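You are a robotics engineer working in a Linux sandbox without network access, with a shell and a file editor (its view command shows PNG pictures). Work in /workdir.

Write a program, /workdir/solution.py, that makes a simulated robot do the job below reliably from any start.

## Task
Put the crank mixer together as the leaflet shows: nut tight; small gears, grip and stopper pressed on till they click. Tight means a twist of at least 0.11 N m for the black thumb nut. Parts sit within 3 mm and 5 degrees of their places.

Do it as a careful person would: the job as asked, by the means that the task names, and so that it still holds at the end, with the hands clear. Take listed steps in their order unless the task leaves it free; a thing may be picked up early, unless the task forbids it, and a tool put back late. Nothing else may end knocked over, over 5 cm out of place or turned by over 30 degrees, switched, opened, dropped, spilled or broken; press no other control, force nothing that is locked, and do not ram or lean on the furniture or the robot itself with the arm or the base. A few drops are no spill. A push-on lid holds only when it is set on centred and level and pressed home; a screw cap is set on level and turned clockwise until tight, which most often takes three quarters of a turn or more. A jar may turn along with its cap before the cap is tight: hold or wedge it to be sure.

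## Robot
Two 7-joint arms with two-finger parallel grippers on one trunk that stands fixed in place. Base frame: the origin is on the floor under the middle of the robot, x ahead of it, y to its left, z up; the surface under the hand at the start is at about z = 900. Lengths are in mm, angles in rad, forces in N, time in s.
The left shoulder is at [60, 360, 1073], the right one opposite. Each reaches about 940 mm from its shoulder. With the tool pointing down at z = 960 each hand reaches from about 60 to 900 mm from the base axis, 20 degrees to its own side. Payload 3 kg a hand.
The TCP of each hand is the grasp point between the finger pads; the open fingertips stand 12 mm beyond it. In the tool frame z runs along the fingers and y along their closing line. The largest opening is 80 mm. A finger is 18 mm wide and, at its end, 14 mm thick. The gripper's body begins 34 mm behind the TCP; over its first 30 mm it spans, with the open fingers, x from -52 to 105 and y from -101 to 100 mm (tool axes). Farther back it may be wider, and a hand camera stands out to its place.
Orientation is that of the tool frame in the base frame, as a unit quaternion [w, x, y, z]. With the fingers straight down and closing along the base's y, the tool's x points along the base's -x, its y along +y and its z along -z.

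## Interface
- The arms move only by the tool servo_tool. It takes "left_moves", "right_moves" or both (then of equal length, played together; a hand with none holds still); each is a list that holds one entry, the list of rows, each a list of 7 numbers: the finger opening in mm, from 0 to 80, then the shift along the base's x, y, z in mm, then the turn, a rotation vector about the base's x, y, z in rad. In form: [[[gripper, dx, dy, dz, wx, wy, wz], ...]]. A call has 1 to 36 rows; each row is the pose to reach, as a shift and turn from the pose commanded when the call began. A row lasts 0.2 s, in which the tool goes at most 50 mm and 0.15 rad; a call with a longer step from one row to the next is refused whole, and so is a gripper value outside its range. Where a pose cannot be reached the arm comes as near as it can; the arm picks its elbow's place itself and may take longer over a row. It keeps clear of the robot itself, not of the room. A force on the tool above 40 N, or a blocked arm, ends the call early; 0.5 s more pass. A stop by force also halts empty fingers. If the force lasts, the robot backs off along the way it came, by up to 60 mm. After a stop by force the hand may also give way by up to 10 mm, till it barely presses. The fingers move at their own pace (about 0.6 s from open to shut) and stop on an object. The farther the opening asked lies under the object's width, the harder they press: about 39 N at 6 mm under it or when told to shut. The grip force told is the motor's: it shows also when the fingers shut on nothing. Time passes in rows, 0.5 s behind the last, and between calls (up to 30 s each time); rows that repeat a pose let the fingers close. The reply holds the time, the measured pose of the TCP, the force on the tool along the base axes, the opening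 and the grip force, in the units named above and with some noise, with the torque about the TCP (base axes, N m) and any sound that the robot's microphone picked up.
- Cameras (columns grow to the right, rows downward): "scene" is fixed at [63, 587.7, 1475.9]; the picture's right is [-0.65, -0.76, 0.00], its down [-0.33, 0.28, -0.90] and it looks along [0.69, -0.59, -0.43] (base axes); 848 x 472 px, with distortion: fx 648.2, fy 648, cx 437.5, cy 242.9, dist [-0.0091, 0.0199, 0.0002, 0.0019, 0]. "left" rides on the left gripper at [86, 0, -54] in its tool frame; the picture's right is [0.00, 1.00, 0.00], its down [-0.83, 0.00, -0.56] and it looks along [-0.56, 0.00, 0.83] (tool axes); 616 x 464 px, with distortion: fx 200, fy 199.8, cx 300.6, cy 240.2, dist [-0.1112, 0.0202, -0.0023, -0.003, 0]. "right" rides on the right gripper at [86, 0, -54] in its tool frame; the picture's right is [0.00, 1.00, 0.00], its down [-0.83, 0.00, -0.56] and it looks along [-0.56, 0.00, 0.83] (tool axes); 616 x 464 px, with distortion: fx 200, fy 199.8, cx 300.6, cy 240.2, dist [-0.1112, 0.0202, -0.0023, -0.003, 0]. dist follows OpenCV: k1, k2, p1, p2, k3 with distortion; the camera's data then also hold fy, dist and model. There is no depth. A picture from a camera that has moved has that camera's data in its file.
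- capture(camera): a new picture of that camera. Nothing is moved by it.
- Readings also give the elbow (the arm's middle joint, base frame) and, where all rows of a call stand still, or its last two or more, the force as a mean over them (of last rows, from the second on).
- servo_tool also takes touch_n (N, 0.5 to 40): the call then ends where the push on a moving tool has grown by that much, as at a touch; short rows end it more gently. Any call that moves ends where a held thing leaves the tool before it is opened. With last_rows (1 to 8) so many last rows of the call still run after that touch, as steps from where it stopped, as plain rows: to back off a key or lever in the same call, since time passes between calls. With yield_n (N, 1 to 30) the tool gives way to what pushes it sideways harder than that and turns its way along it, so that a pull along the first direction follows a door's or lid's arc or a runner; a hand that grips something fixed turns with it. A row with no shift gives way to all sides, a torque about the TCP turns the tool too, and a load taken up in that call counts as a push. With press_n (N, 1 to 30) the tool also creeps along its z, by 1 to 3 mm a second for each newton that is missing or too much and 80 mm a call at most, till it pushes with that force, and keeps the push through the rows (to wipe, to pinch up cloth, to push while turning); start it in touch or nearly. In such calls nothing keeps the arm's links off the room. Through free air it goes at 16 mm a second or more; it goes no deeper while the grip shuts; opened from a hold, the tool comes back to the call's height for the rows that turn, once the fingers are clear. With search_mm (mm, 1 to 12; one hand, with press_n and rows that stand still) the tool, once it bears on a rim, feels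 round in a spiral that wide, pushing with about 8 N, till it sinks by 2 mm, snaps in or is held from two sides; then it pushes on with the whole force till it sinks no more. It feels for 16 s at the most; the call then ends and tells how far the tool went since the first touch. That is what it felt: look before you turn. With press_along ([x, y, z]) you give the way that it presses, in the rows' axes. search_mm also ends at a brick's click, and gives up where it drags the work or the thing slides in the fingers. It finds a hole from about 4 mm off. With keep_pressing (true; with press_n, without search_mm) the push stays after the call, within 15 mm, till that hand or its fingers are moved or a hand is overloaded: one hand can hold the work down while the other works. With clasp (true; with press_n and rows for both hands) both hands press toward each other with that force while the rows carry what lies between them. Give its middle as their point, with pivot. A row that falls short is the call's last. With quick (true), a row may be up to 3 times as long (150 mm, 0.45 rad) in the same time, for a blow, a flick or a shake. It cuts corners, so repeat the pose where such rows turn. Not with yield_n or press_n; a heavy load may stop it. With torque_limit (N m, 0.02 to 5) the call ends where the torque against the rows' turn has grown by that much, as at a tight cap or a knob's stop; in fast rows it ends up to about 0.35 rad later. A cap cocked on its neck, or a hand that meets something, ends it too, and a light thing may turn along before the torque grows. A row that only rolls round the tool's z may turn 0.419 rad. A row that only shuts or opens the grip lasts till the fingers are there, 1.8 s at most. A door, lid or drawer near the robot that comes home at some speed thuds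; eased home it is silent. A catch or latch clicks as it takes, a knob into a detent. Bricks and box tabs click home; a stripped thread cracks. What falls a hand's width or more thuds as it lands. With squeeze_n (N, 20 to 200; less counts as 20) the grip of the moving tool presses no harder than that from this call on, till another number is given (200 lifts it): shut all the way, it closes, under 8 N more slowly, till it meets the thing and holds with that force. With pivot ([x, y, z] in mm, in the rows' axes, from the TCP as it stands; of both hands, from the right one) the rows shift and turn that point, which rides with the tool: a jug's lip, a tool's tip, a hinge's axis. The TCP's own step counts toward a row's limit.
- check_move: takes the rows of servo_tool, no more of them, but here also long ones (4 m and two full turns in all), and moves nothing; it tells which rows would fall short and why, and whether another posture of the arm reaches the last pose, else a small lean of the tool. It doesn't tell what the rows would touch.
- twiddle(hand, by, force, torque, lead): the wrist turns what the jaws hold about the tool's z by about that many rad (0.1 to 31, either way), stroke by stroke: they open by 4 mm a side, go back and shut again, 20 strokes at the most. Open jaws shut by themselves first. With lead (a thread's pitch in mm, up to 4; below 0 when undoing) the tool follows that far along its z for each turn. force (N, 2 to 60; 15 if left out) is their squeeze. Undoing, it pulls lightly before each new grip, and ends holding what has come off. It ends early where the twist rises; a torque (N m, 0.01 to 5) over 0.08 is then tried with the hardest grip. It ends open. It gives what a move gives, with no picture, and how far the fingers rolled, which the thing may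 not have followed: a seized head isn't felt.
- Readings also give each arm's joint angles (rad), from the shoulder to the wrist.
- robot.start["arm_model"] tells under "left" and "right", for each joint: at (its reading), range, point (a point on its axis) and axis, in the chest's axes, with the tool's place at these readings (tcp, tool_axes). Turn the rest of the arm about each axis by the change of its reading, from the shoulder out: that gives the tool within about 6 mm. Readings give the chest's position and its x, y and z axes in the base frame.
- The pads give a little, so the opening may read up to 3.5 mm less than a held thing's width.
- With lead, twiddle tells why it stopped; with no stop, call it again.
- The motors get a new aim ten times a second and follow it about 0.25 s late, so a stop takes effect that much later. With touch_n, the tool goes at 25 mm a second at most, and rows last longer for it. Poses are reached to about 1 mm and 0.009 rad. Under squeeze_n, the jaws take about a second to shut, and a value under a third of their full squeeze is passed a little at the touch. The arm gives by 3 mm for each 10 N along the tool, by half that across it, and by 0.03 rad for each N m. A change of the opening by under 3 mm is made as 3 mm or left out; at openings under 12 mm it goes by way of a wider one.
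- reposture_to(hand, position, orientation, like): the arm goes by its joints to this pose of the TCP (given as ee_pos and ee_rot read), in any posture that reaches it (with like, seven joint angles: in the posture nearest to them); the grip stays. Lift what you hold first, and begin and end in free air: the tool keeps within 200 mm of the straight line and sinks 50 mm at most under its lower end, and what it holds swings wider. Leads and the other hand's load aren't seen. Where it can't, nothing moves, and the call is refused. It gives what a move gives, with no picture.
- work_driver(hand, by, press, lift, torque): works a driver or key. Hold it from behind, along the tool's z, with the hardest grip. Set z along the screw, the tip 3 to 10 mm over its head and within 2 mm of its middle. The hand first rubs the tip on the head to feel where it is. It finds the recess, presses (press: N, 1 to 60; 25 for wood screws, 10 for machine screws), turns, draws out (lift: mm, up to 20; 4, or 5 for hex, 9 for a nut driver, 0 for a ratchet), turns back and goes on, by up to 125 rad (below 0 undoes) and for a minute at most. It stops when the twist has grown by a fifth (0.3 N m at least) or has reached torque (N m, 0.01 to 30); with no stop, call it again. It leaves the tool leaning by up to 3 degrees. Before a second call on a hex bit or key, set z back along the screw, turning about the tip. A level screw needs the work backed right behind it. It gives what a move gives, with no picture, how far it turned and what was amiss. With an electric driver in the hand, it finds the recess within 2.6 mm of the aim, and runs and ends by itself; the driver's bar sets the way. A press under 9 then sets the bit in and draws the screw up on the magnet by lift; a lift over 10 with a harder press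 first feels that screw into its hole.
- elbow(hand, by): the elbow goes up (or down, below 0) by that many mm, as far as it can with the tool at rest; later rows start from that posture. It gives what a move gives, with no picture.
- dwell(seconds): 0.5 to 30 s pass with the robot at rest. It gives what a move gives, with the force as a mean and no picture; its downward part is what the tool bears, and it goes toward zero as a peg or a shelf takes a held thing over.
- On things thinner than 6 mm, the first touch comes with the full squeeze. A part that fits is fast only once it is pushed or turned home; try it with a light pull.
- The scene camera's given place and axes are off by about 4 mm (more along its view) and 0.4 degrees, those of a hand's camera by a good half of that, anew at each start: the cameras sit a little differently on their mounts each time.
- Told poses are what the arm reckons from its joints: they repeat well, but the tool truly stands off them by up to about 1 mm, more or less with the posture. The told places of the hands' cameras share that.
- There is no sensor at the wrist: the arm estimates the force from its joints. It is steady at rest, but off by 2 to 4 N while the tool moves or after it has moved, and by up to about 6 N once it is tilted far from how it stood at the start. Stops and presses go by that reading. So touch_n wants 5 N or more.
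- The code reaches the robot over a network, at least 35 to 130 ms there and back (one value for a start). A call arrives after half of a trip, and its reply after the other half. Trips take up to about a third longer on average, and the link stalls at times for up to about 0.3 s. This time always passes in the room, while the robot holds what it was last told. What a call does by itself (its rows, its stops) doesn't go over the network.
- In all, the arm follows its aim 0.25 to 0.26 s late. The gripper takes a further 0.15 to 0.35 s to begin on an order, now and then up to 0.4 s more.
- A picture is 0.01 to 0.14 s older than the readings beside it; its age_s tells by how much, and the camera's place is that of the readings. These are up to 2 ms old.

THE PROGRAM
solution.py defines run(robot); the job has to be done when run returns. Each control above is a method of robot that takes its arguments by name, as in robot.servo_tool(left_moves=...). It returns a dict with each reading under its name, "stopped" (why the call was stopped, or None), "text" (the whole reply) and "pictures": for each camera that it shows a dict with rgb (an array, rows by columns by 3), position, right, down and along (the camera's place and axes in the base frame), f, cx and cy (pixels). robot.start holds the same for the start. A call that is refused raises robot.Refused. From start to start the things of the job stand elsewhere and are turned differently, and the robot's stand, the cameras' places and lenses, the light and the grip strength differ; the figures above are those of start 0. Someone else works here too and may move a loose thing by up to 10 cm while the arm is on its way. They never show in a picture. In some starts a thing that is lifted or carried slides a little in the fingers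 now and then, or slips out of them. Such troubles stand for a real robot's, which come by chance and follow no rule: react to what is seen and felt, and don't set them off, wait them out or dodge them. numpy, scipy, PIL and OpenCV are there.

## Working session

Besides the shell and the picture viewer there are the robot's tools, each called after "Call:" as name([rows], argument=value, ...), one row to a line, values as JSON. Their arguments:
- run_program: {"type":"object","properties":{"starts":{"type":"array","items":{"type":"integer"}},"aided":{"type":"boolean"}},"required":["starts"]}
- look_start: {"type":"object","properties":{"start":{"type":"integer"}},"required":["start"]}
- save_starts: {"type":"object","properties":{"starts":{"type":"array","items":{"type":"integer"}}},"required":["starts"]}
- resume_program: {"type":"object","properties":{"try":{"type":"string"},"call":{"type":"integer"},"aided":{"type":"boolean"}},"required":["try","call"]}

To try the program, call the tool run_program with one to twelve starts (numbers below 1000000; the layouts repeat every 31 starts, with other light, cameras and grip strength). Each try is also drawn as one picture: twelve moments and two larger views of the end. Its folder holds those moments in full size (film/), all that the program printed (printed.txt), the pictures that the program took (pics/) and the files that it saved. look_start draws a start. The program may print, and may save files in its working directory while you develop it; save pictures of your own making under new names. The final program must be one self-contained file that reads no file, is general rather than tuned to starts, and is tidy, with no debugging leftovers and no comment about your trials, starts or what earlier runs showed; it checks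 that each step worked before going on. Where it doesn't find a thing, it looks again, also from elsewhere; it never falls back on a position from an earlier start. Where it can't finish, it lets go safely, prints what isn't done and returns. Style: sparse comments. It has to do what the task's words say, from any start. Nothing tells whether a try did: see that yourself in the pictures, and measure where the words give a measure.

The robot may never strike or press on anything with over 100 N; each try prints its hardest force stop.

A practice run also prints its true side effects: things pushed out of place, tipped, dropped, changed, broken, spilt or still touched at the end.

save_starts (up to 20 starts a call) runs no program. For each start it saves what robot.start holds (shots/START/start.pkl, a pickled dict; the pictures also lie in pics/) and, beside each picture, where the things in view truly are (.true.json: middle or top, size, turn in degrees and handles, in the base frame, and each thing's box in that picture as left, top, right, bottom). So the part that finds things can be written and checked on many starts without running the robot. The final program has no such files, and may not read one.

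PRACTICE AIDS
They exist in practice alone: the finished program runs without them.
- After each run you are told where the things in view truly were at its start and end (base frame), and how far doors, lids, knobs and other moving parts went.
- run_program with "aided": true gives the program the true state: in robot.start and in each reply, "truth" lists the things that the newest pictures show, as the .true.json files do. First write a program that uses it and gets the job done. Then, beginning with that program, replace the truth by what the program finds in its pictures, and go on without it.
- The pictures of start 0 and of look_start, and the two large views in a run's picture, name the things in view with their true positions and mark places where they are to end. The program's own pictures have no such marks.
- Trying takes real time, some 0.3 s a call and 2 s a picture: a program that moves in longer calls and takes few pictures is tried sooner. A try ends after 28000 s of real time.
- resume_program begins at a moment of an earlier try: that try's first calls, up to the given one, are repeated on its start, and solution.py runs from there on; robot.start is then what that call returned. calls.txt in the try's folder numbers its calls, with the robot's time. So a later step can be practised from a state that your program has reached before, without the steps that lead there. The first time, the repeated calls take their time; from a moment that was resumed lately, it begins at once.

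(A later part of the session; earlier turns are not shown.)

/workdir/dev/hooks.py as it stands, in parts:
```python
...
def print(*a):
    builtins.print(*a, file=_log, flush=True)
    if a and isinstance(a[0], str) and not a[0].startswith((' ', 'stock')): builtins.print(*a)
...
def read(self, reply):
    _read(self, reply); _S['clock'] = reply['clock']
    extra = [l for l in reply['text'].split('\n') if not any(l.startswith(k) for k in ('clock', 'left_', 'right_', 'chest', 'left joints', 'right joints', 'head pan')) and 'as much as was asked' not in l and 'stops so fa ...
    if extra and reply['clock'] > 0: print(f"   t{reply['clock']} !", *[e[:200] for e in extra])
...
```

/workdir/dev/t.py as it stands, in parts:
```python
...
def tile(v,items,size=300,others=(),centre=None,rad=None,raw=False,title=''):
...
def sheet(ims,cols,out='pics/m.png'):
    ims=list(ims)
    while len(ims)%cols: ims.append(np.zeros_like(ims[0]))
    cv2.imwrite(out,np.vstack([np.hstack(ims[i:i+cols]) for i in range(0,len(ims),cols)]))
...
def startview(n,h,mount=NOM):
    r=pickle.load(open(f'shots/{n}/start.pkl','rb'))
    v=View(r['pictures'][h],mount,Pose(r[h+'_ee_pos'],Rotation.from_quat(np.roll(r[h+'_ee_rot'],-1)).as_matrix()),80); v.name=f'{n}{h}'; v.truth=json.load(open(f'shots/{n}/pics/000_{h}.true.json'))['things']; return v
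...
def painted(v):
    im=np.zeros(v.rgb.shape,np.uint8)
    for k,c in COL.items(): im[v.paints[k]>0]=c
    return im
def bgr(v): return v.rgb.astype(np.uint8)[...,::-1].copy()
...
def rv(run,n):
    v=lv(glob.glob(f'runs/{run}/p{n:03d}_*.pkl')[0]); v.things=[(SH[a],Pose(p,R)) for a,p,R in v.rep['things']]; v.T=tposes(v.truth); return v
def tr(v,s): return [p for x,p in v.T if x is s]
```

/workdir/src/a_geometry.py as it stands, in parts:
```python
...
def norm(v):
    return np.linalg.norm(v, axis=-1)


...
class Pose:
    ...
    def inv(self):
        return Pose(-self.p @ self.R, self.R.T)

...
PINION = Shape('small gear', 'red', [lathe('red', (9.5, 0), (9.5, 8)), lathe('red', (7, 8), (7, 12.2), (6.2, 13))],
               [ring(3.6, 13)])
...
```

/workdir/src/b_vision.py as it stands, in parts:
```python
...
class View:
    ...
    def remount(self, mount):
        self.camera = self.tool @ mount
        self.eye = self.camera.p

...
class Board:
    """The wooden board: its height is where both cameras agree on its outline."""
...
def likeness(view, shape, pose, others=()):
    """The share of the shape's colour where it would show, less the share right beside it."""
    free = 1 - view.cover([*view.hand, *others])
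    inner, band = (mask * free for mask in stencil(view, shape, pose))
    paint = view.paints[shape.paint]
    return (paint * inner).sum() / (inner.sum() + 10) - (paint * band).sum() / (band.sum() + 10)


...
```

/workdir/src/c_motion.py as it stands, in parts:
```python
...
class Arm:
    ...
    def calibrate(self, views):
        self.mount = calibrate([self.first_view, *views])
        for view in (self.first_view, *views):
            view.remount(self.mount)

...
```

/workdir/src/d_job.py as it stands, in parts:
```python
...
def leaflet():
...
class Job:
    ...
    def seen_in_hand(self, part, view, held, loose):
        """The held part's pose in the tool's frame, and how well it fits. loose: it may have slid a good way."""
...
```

Call:
run_program(starts=[12,13,14,16,17,18], aided=true)

```text
start 12: the program ran to its end; ended at 639 s after 396 calls; force stops 0; side effects: none; picture: runs/021_start12/film.png
truly, at the start (base frame, mm): mixer jar middle [710.0, -10.0, 1010.0], turned -90.0 degrees; wire beater middle [835.0, 115.0, 1013.0], turned -90.0 degrees; wire beater middle [750.0, 115.0, 1013.0], turned -90.0 degrees; geared lid middle [780.0, 265.0, 991.0], turned -90.0 degrees; large yellow gear middle [640.0, 150.0, 979.0], turned -90.0 degrees; gear cover middle [805.0, -170.0, 973.0], turned -90.0 degrees; white crank middle [665.0, -169.0, 976.0], turned -90.0 degrees; small red gear middle [640.0, 305.0, 970.0], turned -90.0 degrees; small red gear middle [640.0, 240.0, 970.0], turned -90.0 degrees; black thumb nut middle [665.0, -280.0, 972.0], turned -90.0 degrees; red crank grip middle [805.0, -280.0, 980.0], turned -90.0 degrees; teal stopper middle [735.0, -345.0, 974.0], turned -90.0 degrees
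truly, at the end (base frame, mm): mixer jar middle [702.0, -4.0, 1010.0], turned -102.0 degrees; geared lid middle [702.0, -4.0, 1076.0], turned -100.0 degrees; gear cover middle [702.0, -3.0, 1070.0], turned -100.0 degrees; white crank middle [696.0, -27.0, 1091.0], turned -103.0 degrees; black thumb nut middle [702.0, -4.0, 1100.0], turned -101.0 degrees; red crank grip middle [690.0, -55.0, 1103.0], turned -91.0 degrees; teal stopper middle [657.0, 4.0, 1065.0], turned -90.0 degrees; kitchen scale tare button middle [714.0, 415.0, 919.0], slid to -0.0 (shut 0.0, open 2.0)
truly, parts that move: kitchen scale tare button slides from 0 (shut) to 2 (open) mm: -0 at the start, -0 to -0 on the way, -0 at the end; dial turns from 0 (shut) to 355 (open) degrees: 0 at the start, 0 to 0 on the way, 0 at the end
small gear: it is not where it was
The mixer is assembled.

start 13: the program ran to its end; ended at 222 s after 139 calls; force stops 0; side effects: none; picture: runs/021_start13/film.png
truly, at the start (base frame, mm): mixer jar middle [660.0, 90.0, 1010.0], turned -90.0 degrees; wire beater middle [785.0, 215.0, 1013.0], turned -90.0 degrees; wire beater middle [700.0, 215.0, 1013.0], turned -90.0 degrees; geared lid middle [730.0, 365.0, 991.0], turned -90.0 degrees; large yellow gear middle [590.0, 250.0, 979.0], turned -90.0 degrees; gear cover middle [755.0, -70.0, 973.0], turned -90.0 degrees; white crank middle [615.0, -69.0, 976.0], turned -90.0 degrees; small red gear middle [590.0, 405.0, 970.0], turned -90.0 degrees; small red gear middle [590.0, 340.0, 970.0], turned -90.0 degrees; black thumb nut middle [615.0, -180.0, 972.0], turned -90.0 degrees; red crank grip middle [755.0, -180.0, 980.0], turned -90.0 degrees; teal stopper middle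 [685.0, -245.0, 974.0], turned -90.0 degrees; pastry board middle [685.0, 90.0, 942.0], turned -90.0 degrees; kitchen scale tare button middle [664.0, 515.0, 919.0], slid to -0.0 (shut 0.0, open 2.0)
truly, at the end (base frame, mm): mixer jar middle [648.0, 82.0, 1010.0], turned -90.0 degrees; wire beater middle [648.0, 109.0, 1023.0], turned -89.0 degrees; wire beater middle [648.0, 55.0, 1023.0], turned -90.0 degrees; geared lid middle [648.0, 81.0, 1076.0], turned -90.0 degrees; large yellow gear middle [648.0, 80.0, 1076.0], turned -90.0 degrees; gear cover middle [760.0, 6.0, 973.0], turned -91.0 degrees; white crank middle [615.0, -69.0, 976.0], turned -90.0 degrees; small red gear middle [648.0, 108.0, 1068.0], turned -90.0 degrees; small red gear middle [648.0, 54.0, 1068.0], turned -90.0 degrees; black thumb nut middle [615.0, -180.0, 972.0], turned -90.0 degrees; red crank grip middle [755.0, -180.0, 980.0], turned -90.0 degrees; teal stopper middle [685.0, -245.0, 974.0], turned -90.0 degrees; pastry board middle [685.0, 90.0, 942.0], turned -90.0 degrees
truly, parts that move: kitchen scale tare button slides from 0 (shut) to 2 (open) mm: -0 at the start, -0 to -0 on the way, -0 at the end; dial turns from 0 (shut) to 355 (open) degrees: 0 at the start, 0 to 0 on the way, 0 at the end
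cover: it has been moved
cover: no hand can bring it to its seat
cover: no hand can bring it to its seat
cover: no hand can bring it to its seat
cover: no hand can bring it to its seat
cover: no hand can bring it to its seat
cover: no hand can bring it to its seat
Stopped: dev: too many troubles. Not fitted: cover, crank, nut, grip, stopper

start 14: the program ran to its end; ended at 55 s after 17 calls; force stops 0; side effects: none; picture: runs/021_start14/film.png
truly, at the start (base frame, mm): mixer jar middle [710.0, -60.0, 1010.0], turned -90.0 degrees; wire beater middle [835.0, 65.0, 1013.0], turned -90.0 degrees; wire beater middle [750.0, 65.0, 1013.0], turned -90.0 degrees; geared lid middle [780.0, 215.0, 991.0], turned -90.0 degrees; large yellow gear middle [640.0, 100.0, 979.0], turned -90.0 degrees; gear cover middle [805.0, -220.0, 973.0], turned -90.0 degrees; white crank middle [665.0, -219.0, 976.0], turned -90.0 degrees; small red gear middle [640.0, 255.0, 970.0], turned -90.0 degrees; small red gear middle [640.0, 190.0, 970.0], turned -90.0 degrees; black thumb nut middle [665.0, -330.0, 972.0], turned -90.0 degrees; red crank grip middle [805.0, -330.0, 980.0], turned -90.0 degrees; teal stopper middle [735.0, -395.0, 974.0], turned -90.0 degrees
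truly, at the end (base frame, mm): mixer jar middle [710.0, -60.0, 1010.0], turned -90.0 degrees; wire beater middle [835.0, 65.0, 1013.0], turned -90.0 degrees; wire beater middle [750.0, 65.0, 1013.0], turned -90.0 degrees; geared lid middle [780.0, 215.0, 991.0], turned -90.0 degrees; large yellow gear middle [640.0, 100.0, 979.0], turned -90.0 degrees; gear cover middle [805.0, -220.0, 973.0], turned -90.0 degrees; white crank middle [665.0, -219.0, 976.0], turned -90.0 degrees; small red gear middle [640.0, 255.0, 970.0], turned -90.0 degrees; small red gear middle [640.0, 190.0, 970.0], turned -90.0 degrees; black thumb nut middle [665.0, -330.0, 972.0], turned -90.0 degrees; red crank grip middle [805.0, -330.0, 980.0], turned -90.0 degrees; teal stopper middle [735.0, -395.0, 974.0], turned -90.0 degrees; kitchen scale tare button middle [714.0, 365.0, 919.0], slid to -0.0 (shut 0.0, open 2.0); silicone spatula middle [640.0, 620.0, 906.0], turned -90.0 degrees; kitchen scale middle [800.0, 420.0, 909.0], turned -90.0 degrees; pastry board middle [735.0, -60.0, 942.0], turned -90.0 degrees
truly, parts that move: kitchen scale tare button slides from 0 (shut) to 2 (open) mm: -0 at the start, -0 to -0 on the way, -0 at the end; dial turns from 0 (shut) to 355 (open) degrees: 0 at the start, 0 to 0 on the way, 0 at the end
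beater: the jar is out of reach
beater: the jar is out of reach
beater: the jar is out of reach
beater: the jar is out of reach
beater: the jar is out of reach
beater: the jar is out of reach
beater: the jar is out of reach
Stopped: dev: too many troubles. Not fitted: beater, beater, lid, small gear, small gear, large gear, cover, crank, nut, grip, stopper

start 16: the program ran to its end; ended at 596 s after 366 calls; force stops 0; side effects: none; picture: runs/021_start16/film.png
truly, at the start (base frame, mm): mixer jar middle [660.0, -60.0, 1010.0], turned -90.0 degrees; wire beater middle [785.0, 65.0, 1013.0], turned -90.0 degrees; wire beater middle [700.0, 65.0, 1013.0], turned -90.0 degrees; geared lid middle [730.0, 215.0, 991.0], turned -90.0 degrees; large yellow gear middle [590.0, 100.0, 979.0], turned -90.0 degrees; gear cover middle [755.0, -220.0, 973.0], turned -90.0 degrees; white crank middle [615.0, -219.0, 976.0], turned -90.0 degrees; small red gear middle [590.0, 255.0, 970.0], turned -90.0 degrees; small red gear middle [590.0, 190.0, 970.0], turned -90.0 degrees; black thumb nut middle [615.0, -330.0, 972.0], turned -90.0 degrees; red crank grip middle [755.0, -330.0, 980.0], turned -90.0 degrees; teal stopper middle [685.0, -395.0, 974.0], turned -90.0 degrees; pastry board middle [685.0, -60.0, 942.0], turned -90.0 degrees; kitchen scale tare button middle [664.0, 365.0, 919.0], slid to -0.0 (shut 0.0, open 2.0)
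truly, at the end (base frame, mm): mixer jar middle [665.0, -61.0, 1010.0], turned -97.0 degrees; wire beater middle [668.0, -35.0, 1023.0], turned -99.0 degrees; wire beater middle [662.0, -88.0, 1023.0], turned -97.0 degrees; geared lid middle [665.0, -62.0, 1076.0], turned -93.0 degrees; gear cover middle [665.0, -62.0, 1070.0], turned -92.0 degrees; white crank middle [664.0, -87.0, 1091.0], turned -93.0 degrees; black thumb nut middle [665.0, -62.0, 1100.0], turned -92.0 degrees; red crank grip middle [663.0, -115.0, 1103.0], turned -92.0 degrees; teal stopper middle [620.0, -60.0, 1065.0], turned -89.0 degrees; silicone spatula middle [590.0, 620.0, 906.0], turned -90.0 degrees; kitchen scale middle [750.0, 420.0, 909.0], turned -90.0 degrees; pastry board middle [685.0, -60.0, 942.0], turned -90.0 degrees
truly, parts that move: kitchen scale tare button slides from 0 (shut) to 2 (open) mm: -0 at the start, -0 to -0 on the way, -0 at the end; dial turns from 0 (shut) to 355 (open) degrees: 0 at the start, 0 to 0 on the way, 0 at the end
The mixer is assembled.

start 17: the program ran to its end; ended at 48 s after 18 calls; force stops 0; side effects: none; picture: runs/021_start17/film.png
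truly, at the start (base frame, mm): mixer jar middle [660.0, 90.0, 1010.0], turned -90.0 degrees; wire beater middle [785.0, 215.0, 1013.0], turned -90.0 degrees; wire beater middle [700.0, 215.0, 1013.0], turned -90.0 degrees; geared lid middle [730.0, 365.0, 991.0], turned -90.0 degrees; large yellow gear middle [590.0, 250.0, 979.0], turned -90.0 degrees; gear cover middle [755.0, -70.0, 973.0], turned -90.0 degrees; white crank middle [615.0, -69.0, 976.0], turned -90.0 degrees; small red gear middle [590.0, 405.0, 970.0], turned -90.0 degrees; small red gear middle [590.0, 340.0, 970.0], turned -90.0 degrees; black thumb nut middle [615.0, -180.0, 972.0], turned -90.0 degrees; red crank grip middle [755.0, -180.0, 980.0], turned -90.0 degrees; teal stopper middle [685.0, -245.0, 974.0], turned -90.0 degrees; pastry board middle [685.0, 90.0, 942.0], turned -90.0 degrees; kitchen scale tare button middle [664.0, 515.0, 919.0], slid to -0.0 (shut 0.0, open 2.0); dial middle [890.0, 400.0, 948.0], turned to 0.0 degrees (shut 0.0, open 355.0); kitchen timer middle [890.0, 400.0, 917.0], turned -90.0 degrees
truly, at the end (base frame, mm): mixer jar middle [660.0, 90.0, 1010.0], turned -90.0 degrees; wire beater middle [785.0, 215.0, 1013.0], turned -90.0 degrees; wire beater middle [700.0, 215.0, 1013.0], turned -90.0 degrees; geared lid middle [699.0, 417.0, 991.0], turned -88.0 degrees; large yellow gear middle [590.0, 250.0, 979.0], turned -90.0 degrees; gear cover middle [755.0, -70.0, 973.0], turned -90.0 degrees; white crank middle [615.0, -69.0, 976.0], turned -90.0 degrees; small red gear middle [590.0, 405.0, 970.0], turned -90.0 degrees; small red gear middle [590.0, 340.0, 970.0], turned -90.0 degrees; black thumb nut middle [615.0, -180.0, 972.0], turned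 -90.0 degrees; red crank grip middle [755.0, -180.0, 980.0], turned -90.0 degrees; teal stopper middle [685.0, -245.0, 974.0], turned -90.0 degrees; kitchen scale tare button middle [664.0, 515.0, 919.0], slid to -0.0 (shut 0.0, open 2.0); pastry board middle [685.0, 90.0, 942.0], turned -90.0 degrees
truly, parts that move: kitchen scale tare button slides from 0 (shut) to 2 (open) mm: -0 at the start, -0 to -0 on the way, -0 at the end; dial turns from 0 (shut) to 355 (open) degrees: 0 at the start, 0 to 0 on the way, 0 at the end
Stopped: the board is not felt where it is seen. Not fitted: beater, beater, lid, small gear, small gear, large gear, cover, crank, nut, grip, stopper

start 18: the program ran to its end; ended at 539 s after 338 calls; force stops 0; side effects: none; picture: runs/021_start18/film.png
truly, at the start (base frame, mm): mixer jar middle [660.0, 40.0, 1010.0], turned -90.0 degrees; wire beater middle [785.0, 165.0, 1013.0], turned -90.0 degrees; wire beater middle [700.0, 165.0, 1013.0], turned -90.0 degrees; geared lid middle [730.0, 315.0, 991.0], turned -90.0 degrees; large yellow gear middle [590.0, 200.0, 979.0], turned -90.0 degrees; gear cover middle [755.0, -120.0, 973.0], turned -90.0 degrees; white crank middle [615.0, -119.0, 976.0], turned -90.0 degrees; small red gear middle [590.0, 355.0, 970.0], turned -90.0 degrees; small red gear middle [590.0, 290.0, 970.0], turned -90.0 degrees; black thumb nut middle [615.0, -230.0, 972.0], turned -90.0 degrees; red crank grip middle [755.0, -230.0, 980.0], turned -90.0 degrees; teal stopper middle [685.0, -295.0, 974.0], turned -90.0 degrees; pastry board middle [685.0, 40.0, 942.0], turned -90.0 degrees
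truly, at the end (base frame, mm): mixer jar middle [661.0, 39.0, 1010.0], turned -92.0 degrees; wire beater middle [662.0, 66.0, 1023.0], turned -92.0 degrees; wire beater middle [660.0, 12.0, 1023.0], turned -94.0 degrees; geared lid middle [662.0, 40.0, 1076.0], turned -91.0 degrees; gear cover middle [663.0, 41.0, 1070.0], turned -91.0 degrees; white crank middle [661.0, 15.0, 1091.0], turned -93.0 degrees; black thumb nut middle [662.0, 40.0, 1100.0], turned -91.0 degrees; red crank grip middle [660.0, -13.0, 1103.0], turned -92.0 degrees; teal stopper middle [617.0, 41.0, 1065.0], turned -88.0 degrees; pastry board middle [685.0, 40.0, 942.0], turned -90.0 degrees; kitchen scale middle [750.0, 520.0, 909.0], turned -90.0 degrees
truly, parts that move: kitchen scale tare button slides from 0 (shut) to 2 (open) mm: -0 at the start, -0 to -0 on the way, -0 at the end; dial turns from 0 (shut) to 355 (open) degrees: 0 at the start, 0 to 0 on the way, 0 at the end
The mixer is assembled.
```

```bash
cd /workdir && for s in 12 16 18; do echo == $s; grep -E "stroke 0.0|twist|square|foot|stock|odd|!" runs/021_start$s/log.txt | cut -c1-170; done; echo == 17; cat runs/021_start17/log.txt; cut -c1-200 runs/021_start17/calls.txt; echo == 14; head -3 runs/021_start14/log.txt; echo == 13; tail -15 runs/021_start13/log.txt
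```

```text
== 12
stock top 964.2 bias 0.5 missing [] cpu 16: 
stock top 964.2 bias 0.5 missing [] cpu 12: 
   t248.3 ! heard: snap
   t279.4 ! heard: snap
 t439 right stroke 0.0 dz 145.0 F4.9 w20.9
 t470 right twist 0.246 idle 0.079 dz 144.3 F2.8 w21.1
   #69 foot jar L0.25 q0.60 err [-0.1  0.2  0.2] yaw 15.1
   #70 foot jar L0.15 q0.59 err [-0.1  0.8  0.2] yaw -4.9
 t482 right square lid -6.0 crank -18.9 offset [0.47 0.4  0.  ]
   #71 foot jar L0.25 q0.61 err [-0.2  0.6  0.2] yaw -0.3
   #72 foot jar L0.16 q0.60 err [0.  0.6 0.2] yaw 0.2
 t500 right square lid -1.0 crank -0.0 offset [1.69 0.01 0.  ]
   #73 foot jar L0.25 q0.59 err [-0.5  0.3  0.2] yaw 0.8
   #74 foot jar L0.15 q0.60 err [0.2 0.8 0.2] yaw 0.8
 t519 right square lid -0.5 crank 0.4 offset [ 1.08 -0.12  0.  ]
   t546.3 ! heard: snap
   t580.3 ! heard: snap
   #86 foot jar L0.26 q0.60 err [-1.   1.1  0.2] yaw 0.3
   #87 foot jar L0.16 q0.59 err [-0.6  0.2  0.2] yaw 0.5
 t590 right square lid -0.5 crank 2.6 offset [2.09 0.16 0.  ]
   #88 foot jar L0.16 q0.55 err [-1.3  1.1  0.2] yaw 1.7
   #89 foot jar L0.21 q0.56 err [0.1 1.5 0.2] yaw 1.0
 t613 left square lid -0.2 crank 3.1 offset [0.31 0.43 0.  ]
   #90 foot jar L0.25 q0.61 err [-0.3  1.1  0.2] yaw 0.9
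   #91 foot jar L0.15 q0.60 err [-1.   0.4  0.2] yaw 1.4
 t634 right square lid 0.2 crank -0.4 offset [0.44 0.53 0.  ]
== 16
stock top 964.2 bias -0.5 missing [] cpu 17: beater err [-0.6 -1.1  0.2] yaw 3.3
   t153.4 ! heard: snap
   t184.4 ! the left tool went since the first touch: [-0.8, 4.3, -9.2] stopped in row 6 (left hand): it sank and bears again, or is held from two sides; the commanded po
   t195.0 ! heard: snap
 t356 right stroke 0.0 dz 145.4 F2.7 w21.2
 t387 right twist 0.235 idle -0.080 dz 144.0 F5.9 w21.2
   #53 foot jar L0.26 q0.59 err [ 0.8 -0.1  0.2] yaw 14.4
   #54 foot jar L0.16 q0.57 err [ 0.1 -0.   0.2] yaw 13.9
 t400 right square lid -1.8 crank -18.9 offset [0.63 0.86 0.  ]
   #55 foot jar L0.27 q0.59 err [1.  0.1 0.2] yaw 4.9
   #56 foot jar L0.17 q0.58 err [ 0.5 -0.   0.2] yaw 5.7
 t419 right square lid -5.2 crank 2.1 offset [1.36 0.96 0.  ]
   #57 foot jar L0.28 q0.60 err [ 0.5 -0.2  0.2] yaw 5.8
   #58 foot jar L0.17 q0.58 err [ 0.6 -0.1  0.2] yaw 6.3
 t438 right square lid -2.4 crank 2.0 offset [1.09 0.48 0.  ]
   #59 foot jar L0.29 q0.59 err [0.  0.1 0.2] yaw 6.1
   #60 foot jar L0.18 q0.58 err [ 0.2 -0.5  0.2] yaw 6.0
 t457 right square lid -1.7 crank 1.9 offset [1.17 0.47 0.  ]
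   t482.9 ! heard: snap
   t520.3 ! heard: snap
   #72 foot jar L0.29 q0.61 err [0.3 0.6 0.2] yaw 5.0
   #73 foot jar L0.18 q0.58 err [ 0.4 -0.2  0.2] yaw 5.6
 t530 right square lid -2.1 crank 2.7 offset [1.31 0.47 0.  ]
   #74 foot jar L0.18 q0.53 err [ 0.3 -0.4  0.2] yaw 5.8
   #75 foot jar L0.27 q0.53 err [0.9 0.1 0.2] yaw 5.3
 t552 left square lid -1.6 crank 4.1 offset [1.14 0.47 0.  ]
   #76 foot jar L0.17 q0.54 err [ 0.5 -0.3  0.2] yaw 5.1
   #77 foot jar L0.28 q0.55 err [ 0.8 -0.5  0.2] yaw 4.4
 t572 left square lid -1.4 crank 4.7 offset [1.03 0.7  0.  ]
   #78 foot jar L0.30 q0.59 err [ 0.4 -0.1  0.2] yaw 4.1
   #79 foot jar L0.18 q0.58 err [ 0.3 -0.4  0.2] yaw 4.5
 t592 right square lid -1.2 crank 1.9 offset [1.08 1.06 0.  ]
== 18
stock top 964.3 bias 0.3 missing [] cpu 19: beater err [-0.2 -2.3  0.3] yaw -2.0; beater err [-0.5 -2.4  0.3] yaw 1.9
   t150.8 ! heard: snap
   t178.7 ! heard: snap
 t338 right stroke 0.0 dz 144.9 F4.4 w20.6
 t370 right twist 0.301 idle 0.014 dz 144.1 F4.6 w21.0
   #53 foot jar L0.22 q0.58 err [-0.1  0.2  0.3] yaw -5.9
   #54 foot jar L0.20 q0.57 err [-0.2 -0.9  0.3] yaw -6.1
 t384 right square lid -5.3 crank 0.5 offset [1.06 0.6  0.  ]
   #55 foot jar L0.22 q0.56 err [-0.5  0.5  0.3] yaw -1.3
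   #56 foot jar L0.20 q0.58 err [-0.5 -0.7  0.3] yaw -1.5
 t403 right square lid -0.6 crank 2.1 offset [0.98 0.43 0.  ]
   t430.0 ! heard: snap
   t466.8 ! heard: snap
   #68 foot jar L0.23 q0.58 err [-0.3 -0.1  0.3] yaw -1.9
   #69 foot jar L0.21 q0.57 err [-0.3 -1.1  0.3] yaw -1.4
 t477 right square lid -0.5 crank 3.0 offset [1.87 1.1  0.  ]
   #70 foot jar L0.19 q0.58 err [-0.4 -0.7  0.3] yaw -0.9
   #71 foot jar L0.20 q0.59 err [-0.4 -0.2  0.3] yaw -1.5
 t499 left square lid -0.6 crank 4.7 offset [0.93 0.81 0.  ]
   #72 foot jar L0.19 q0.58 err [-0.  -1.   0.3] yaw 0.2
   #73 foot jar L0.19 q0.58 err [-0.2 -0.8  0.3] yaw -0.6
 t519 left square lid 0.3 crank 4.9 offset [-0.1  -0.63  0.  ]
   #74 foot jar L0.19 q0.59 err [-0.3 -0.7  0.3] yaw -0.6
   #75 foot jar L0.20 q0.57 err [-0.6 -1.   0.3] yaw 0.1
 t535 left square lid 1.1 crank 0.9 offset [-0.21 -0.56  0.  ]
== 17
Stopped: the board is not felt where it is seen. Not fitted: beater, beater, lid, small gear, small gear, large gear, cover, crank, nut, grip, stopper
1 5.0 s servo_tool
2 7.9 s servo_tool
3 9.4 s servo_tool
4 12.0 s servo_tool
5 12.1 s capture
6 14.4 s servo_tool
7 14.5 s capture
8 17.2 s servo_tool
9 21.6 s servo_tool
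10 25.8 s servo_tool
11 27.6 s servo_tool
12 30.5 s servo_tool
13 34.7 s servo_tool
14 36.5 s servo_tool
15 39.5 s servo_tool
16 43.7 s servo_tool
17 45.5 s servo_tool
18 47.8 s servo_tool
== 14
stock top 964.3 bias 0.0 missing [] cpu 16: beater err [-1.1  1.   0.3] yaw 3.0
beater: the jar is out of reach
beater: the jar is out of reach
== 13
 t206 left lower dz 0.1 F2.5 w13.0
   #39 track lid L0.78 q0.52 err [-1.1  0.3  0.1] yaw -0.1
   #39 fitted 0.93 large gear L0.00 q0.20 err [-2.8  0.2  0.1]
 t208 right plan cover [755.56 -69.89 979.1    1.57   0.  ]
   #40 check jar L0.82 q0.57 err [0.1 0.4 0.1] yaw -0.1
   #40 part cover L0.95 q0.75 err [0.4 0.3 0.1] yaw 0.1
   #41 part cover L0.97 q0.75 err [-10.9   0.8   0.1] yaw 0.5
cover: it has been moved
cover: no hand can bring it to its seat
cover: no hand can bring it to its seat
cover: no hand can bring it to its seat
cover: no hand can bring it to its seat
cover: no hand can bring it to its seat
cover: no hand can bring it to its seat
Stopped: dev: too many troubles. Not fitted: cover, crank, nut, grip, stopper
```

View /workdir/runs/021_start17/film.png

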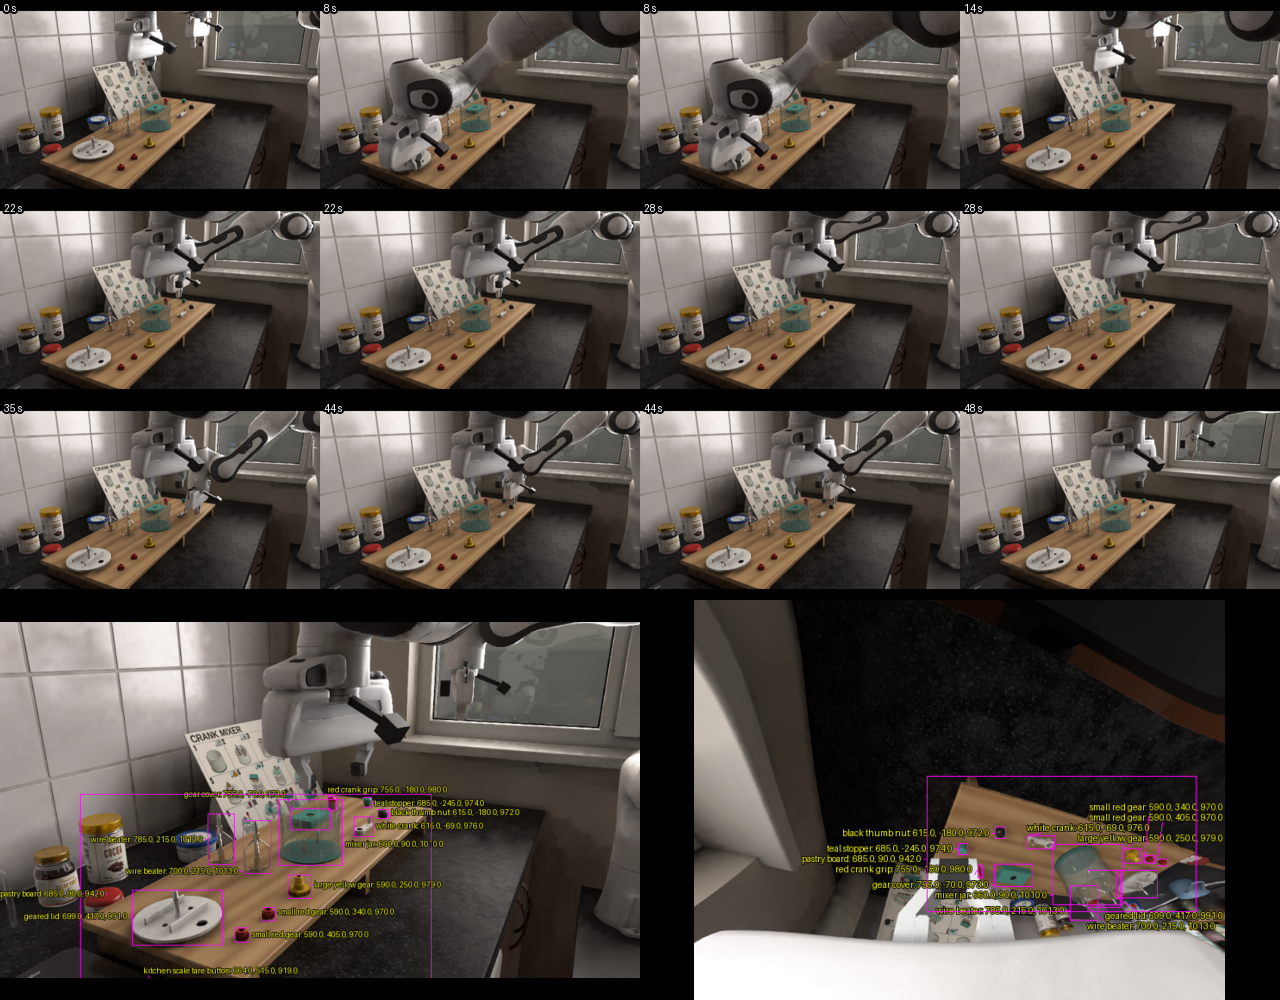

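```bash
cd /workdir && ls runs/021_start17/film runs/021_start17/pics && cat > /tmp/t4.py <<'EOF'
exec(open('/workdir/dev/t.py').read())
for n in (17,13,14):
    vs=[startview(n,h) for h in ('left','right')]
    for v in vs: v.remount(calibrate([v]))
    b=Board(vs); print(n,b.top,b.low,b.high)
    for side in (1,-1):
        spots=b.spots(10,30); corner=np.array([b.low[0], b.middle[1]+side*(b.high[1]-b.middle[1])])
        room=np.array([norm(b.clutter-s[:2]).min(initial=50) for s in spots]); cost=norm(spots[:,:2]-corner)-10*room
        print(spots[cost.argmin()],room[cost.argmin()])
    if n==17: sheet([bgr(vs[0]),bgr(vs[1]),painted(vs[0]),painted(vs[1])],2)
EOF
python3 /tmp/t4.py
```

```text
runs/021_start17/film:
00_0s.png
01_8s.png
02_8s.png
03_14s.png
04_22s.png
05_22s.png
06_28s.png
07_28s.png
08_35s.png
09_44s.png
10_44s.png
11_48s.png

runs/021_start17/pics:
000_left.json
000_left.png
000_right.json
000_right.png
000_scene.json
000_scene.png
006_left.json
006_left.png
009_left.json
009_left.png
17 966.0 [ 532. -296.] [836. 476.]
[642. 444. 966.] 44.94441010848846
[ 682. -176.  966.] 50.0
13 966.0 [ 528. -296.] [836. 476.]
[648. 444. 966.] 42.5205832509386
[ 598. -266.  966.] 50.0
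14 969.0 [ 576. -444.] [880. 324.]
[686. 256. 969.] 34.0
[ 606. -414.  969.] 50.0
```

View /workdir/pics/m.png

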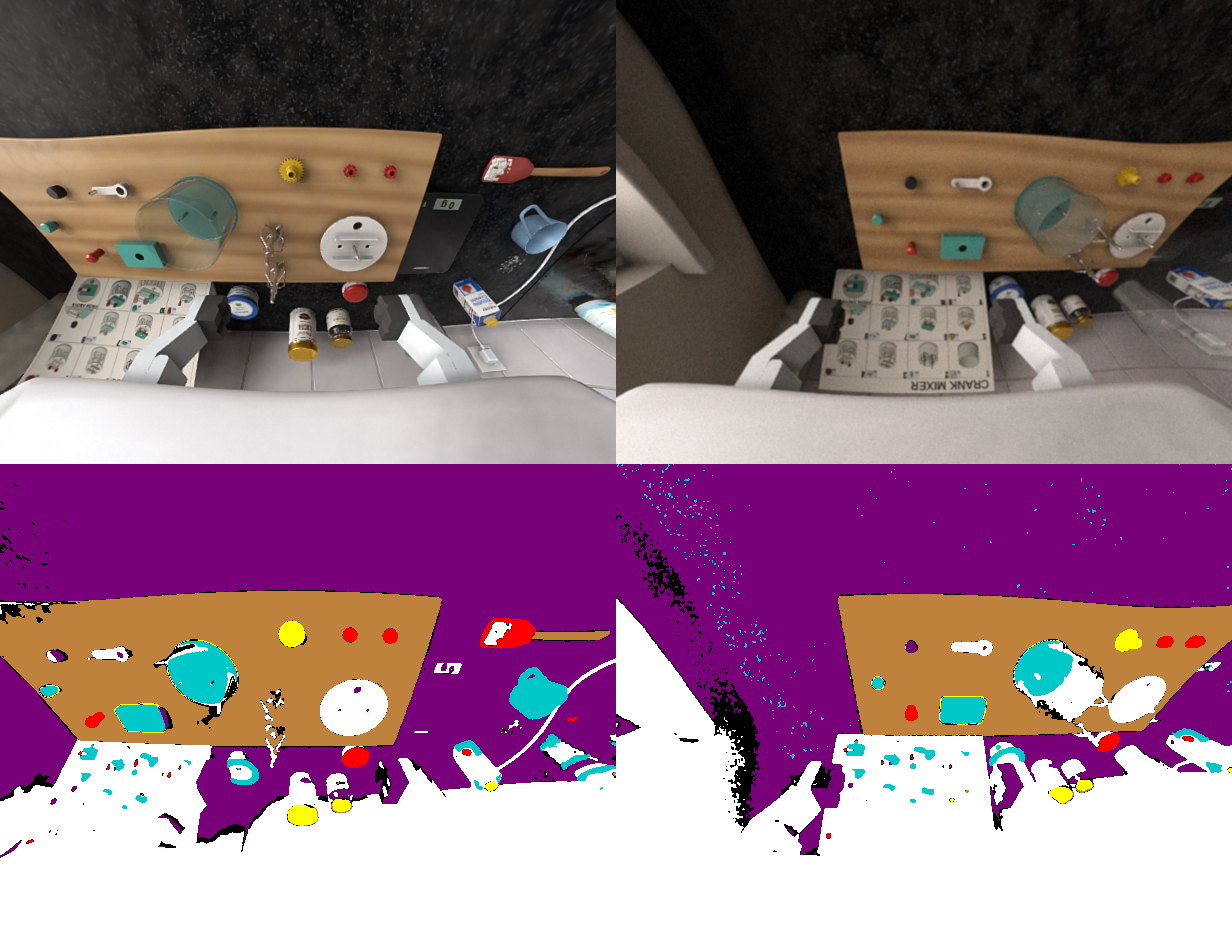

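```bash
cd /workdir && grep -A8 "twist" runs/021_start16/log.txt | cut -c1-150; grep -A8 "twist" runs/021_start12/log.txt | cut -c1-150;  grep -B12 -A3 "since the first" runs/021_start16/log.txt | cut -c1-250; grep -B5 -A3 "not where it was" runs/021_start12/log.txt | cut -c1-250; cat > /tmp/t5.py <<'EOF'
exec(open('/workdir/dev/t.py').read())
for run,ns in (('021_start12',(67,68,69,70,71,73)),('021_start16',(51,52,53,54,55,57,59)),('021_start18',(51,52,53,55))):
  for n in ns:
    v=rv(run,n)
    j=[t for t in v.truth if t['name']=='mixer jar'][0]
    print(run,n,'jar',j['centre'],j['yaw']+90,' | '.join(f"{t['name'].split()[-1]} {(np.array(t['centre'])-j['centre'])[:2].astype(int)} {t['yaw']-j['yaw']:.0f} t{t['tilt']:.0f}" for t in v.truth if t['name'] in ('geared lid','gear cover','white crank') and t is not j and norm((np.array(t['centre'])-j['centre'])[:2])<70))
EOF
python3 /tmp/t5.py
```

```text
 t387 right twist 0.235 idle -0.080 dz 144.0 F5.9 w21.2
   #52 track lid L0.79 q0.47 err [0.3 0.2 0.2] yaw 27.8
   #52 fitted 1.18 nut L0.00 q0.61 err [-0.6 -0.  -0.3]
   #53 track lid L0.90 q0.47 err [-0.2 -0.1  0.2] yaw 20.4
   #53 crank crank L0.00 q0.44 err [ 0.1 -0.8  0.2] yaw -0.7
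   #53 foot jar L0.26 q0.59 err [ 0.8 -0.1  0.2] yaw 14.4
   #54 track lid L0.74 q0.43 err [ 0.3 -0.4  0.2] yaw 20.0
   #54 foot jar L0.16 q0.57 err [ 0.1 -0.   0.2] yaw 13.9
 t400 right square lid -1.8 crank -18.9 offset [0.63 0.86 0.  ]
 t470 right twist 0.246 idle 0.079 dz 144.3 F2.8 w21.1
   #68 track lid L0.84 q0.49 err [-0.3  0.5  0.2] yaw 21.5
   #68 fitted 1.00 nut L0.00 q0.64 err [-1.   0.2 -0.3]
   #69 track lid L0.88 q0.47 err [-0.8 -0.2  0.2] yaw 20.0
   #69 crank crank L0.00 q0.48 err [-0.5 -0.6  0.2] yaw 0.3
   #69 foot jar L0.25 q0.60 err [-0.1  0.2  0.2] yaw 15.1
   #70 track lid L0.95 q0.65 err [-0.1  0.4  0.2] yaw 0.1
   #70 foot jar L0.15 q0.59 err [-0.1  0.8  0.2] yaw -4.9
 t482 right square lid -6.0 crank -18.9 offset [0.47 0.4  0.  ]
   t153.4 ! heard: snap
 t153 right press 20 dz 0.0 F19.5 w0.0
 t154 left plan small gear [590.8  255.08 982.2   -0.79   0.  ]
   #27 part small gear L0.84 q0.46 err [-0.   0.2  0.2]
   #28 part small gear L0.88 q0.46 err [-0.4  0.1  0.2]
   #30 hold q0.35 steady q0.19 loose q0.35 [ 0.7 -0.1  2.4] pitch -0.8 SLID err [-1.1  0.2  1.1]
   #30 track lid L0.87 q0.53 err [0.3 0.5 0.2] yaw -0.6
   #31 hold q0.35 steady q0.30  err [-3.4  0.2  3.5]
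   #31 track lid L0.66 q0.54 err [0.2 0.2 0.2] yaw -0.4
   aim off [-0.4  0.1] stance [ 662.94  -35.13 1096.17   -0.79   -0.  ]
 t174 left lower dz 6.6 F1.3 w12.7
 t175 left lower dz 6.6 F12.1 w12.7
   t184.4 ! the left tool went since the first touch: [-0.8, 4.3, -9.2] stopped in row 6 (left hand): it sank and bears again, or is held from two sides; the commanded pose is now the measured one
 t185 left lower dz 1.1 F1.1 w12.7
   #32 track lid L0.78 q0.56 err [ 0.6 -0.   0.2] yaw -0.7
   #32 fitted 1.38 small gear L0.00 q0.52 err [ 0.5  0.5 -1.3]
   #26 hold q0.43 steady q0.33  err [-0.4 -1.1  0.7]
 t148 left lower dz 0.0 F3.7 w15.7
 t150 right plan small gear [596.13 208.46 982.2    0.79   0.  ]
   #27 check jar L0.74 q0.49 err [0.2 1.  0.2] yaw -0.1
   #27 part small gear L0.84 q0.53 err [-1.4  0.1  0.2]
small gear: it is not where it was
stock top 964.2 bias 0.5 missing [] cpu 12: 
   #33 check jar L0.70 q0.39 err [-0.5  3.   0.2] yaw -0.4
   #33 part small gear L0.80 q0.42 err [-0.9  1.2  0.2]
021_start12 67 jar [701.0, -2.0, 1010.0] 0.0 lid [ 1 -1] 1 t0 | cover [1 0] 1 t0 | crank [  1 -25] 3 t1
021_start12 68 jar [701.0, -4.0, 1010.0] -12.0 lid [0 0] -5 t0 | cover [1 0] -5 t0 | crank [ -7 -24] -5 t1
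021_start12 69 jar [701.0, -4.0, 1010.0] -12.0 lid [0 0] -5 t0 | cover [1 0] -5 t0 | crank [ -7 -24] -5 t1
021_start12 70 jar [701.0, -4.0, 1010.0] -12.0 lid [0 0] -5 t0 | cover [1 0] -5 t0 | crank [ -7 -24] -5 t1
021_start12 71 jar [701.0, -4.0, 1010.0] -12.0 lid [0 1] 0 t0 | cover [-1  1] 0 t0 | crank [ -6 -23] -1 t1
021_start12 73 jar [701.0, -4.0, 1010.0] -12.0 lid [0 1] 0 t0 | cover [0 1] 1 t0 | crank [ -5 -24] 0 t1
021_start16 51 jar [660.0, -60.0, 1010.0] 0.0 lid [ 1 -1] -1 t0 | cover [ 1 -1] -1 t0 | crank [  2 -26] 0 t1
021_start16 52 jar [662.0, -61.0, 1010.0] -12.0 lid [0 0] -6 t0 | cover [ 0 -1] -6 t0 | crank [ -7 -24] -5 t1
021_start16 53 jar [662.0, -61.0, 1010.0] -12.0 lid [0 0] -6 t0 | cover [ 0 -1] -6 t0 | crank [ -7 -24] -5 t1
021_start16 54 jar [662.0, -61.0, 1010.0] -12.0 lid [0 0] -6 t0 | cover [ 0 -1] -6 t0 | crank [ -7 -24] -5 t1
021_start16 55 jar [662.0, -61.0, 1010.0] -12.0 lid [0 0] 5 t0 | cover [ 0 -1] 5 t0 | crank [ -2 -25] 6 t1
021_start16 57 jar [663.0, -61.0, 1010.0] -10.0 lid [0 0] 6 t0 | cover [0 0] 7 t0 | crank [ -1 -25] 7 t1
021_start16 59 jar [664.0, -61.0, 1010.0] -9.0 lid [0 0] 6 t0 | cover [0 0] 6 t0 | crank [ -1 -25] 7 t1
021_start18 51 jar [660.0, 40.0, 1010.0] 0.0 lid [ 1 -1] 0 t0 | cover [ 1 -1] -1 t0 | crank [  1 -25] 0 t1
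021_start18 52 jar [661.0, 39.0, 1010.0] -2.0 lid [0 0] -6 t0 | cover [ 0 -1] -6 t0 | crank [ -3 -24] -6 t1
021_start18 53 jar [661.0, 39.0, 1010.0] -2.0 lid [0 0] -6 t0 | cover [ 0 -1] -6 t0 | crank [ -3 -24] -6 t1
021_start18 55 jar [661.0, 39.0, 1010.0] -2.0 lid [0 0] -2 t0 | cover [0 0] -1 t0 | crank [ -1 -25] 0 t1
```

```bash
cd /workdir && cat > /tmp/t6.py <<'EOF'
exec(open('/workdir/dev/t.py').read())
ims=[]
part=leaflet()[3]
v0=rv('021_start16',29); held=Pose(*v0.rep['load'][1:])
looked,fit=Job.seen_in_hand(None,part,v0,held,False)
for n in (29,30,31):
    v=rv('021_start16',n)
    a,qa=Job.seen_in_hand(None,part,v,looked,False); b,qb=Job.seen_in_hand(None,part,v,looked,True)
    t=min(tr(v,PINION),key=lambda p:norm(p.p-v.tool.p))
    print(n,v.rep['hand'][2],'steady',a.p,round(qa,2),'loose',b.p,np.degrees(b.R[0,2]).round(1),round(qb,2),'true',v.tool.inv()(t.p),t.t if hasattr(t,'t') else '', [round(likeness(v,PINION,v.tool@x),2) for x in (a,b)])
    ims+=[tile(v,[(PINION,v.tool@a)],raw=True,rad=45),tile(v,[(PINION,v.tool@a)],rad=45),tile(v,[(PINION,v.tool@b)],rad=45)]
sheet(ims,3)
EOF
python3 /tmp/t6.py
```

```text
29 15.4 steady [-0.04  0.16 18.  ] 0.35 loose [ 0.98  0.14 17.31] 0.1 0.35 true [-0.2  0.1 18.2]  [np.float64(0.92), np.float64(0.91)]
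30 12.7 steady [ 1.55 -0.15 18.  ] 0.19 loose [ 0.69 -0.02 20.43] 0.8 0.35 true [-0.21 -0.35 21.5 ]  [np.float64(0.84), np.float64(0.86)]
31 12.7 steady [ 3.07 -0.16 18.  ] 0.3 loose [-1.57 -0.07 22.09] 0.1 0.35 true [-0.18 -0.53 21.5 ]  [np.float64(0.82), np.float64(0.87)]
```

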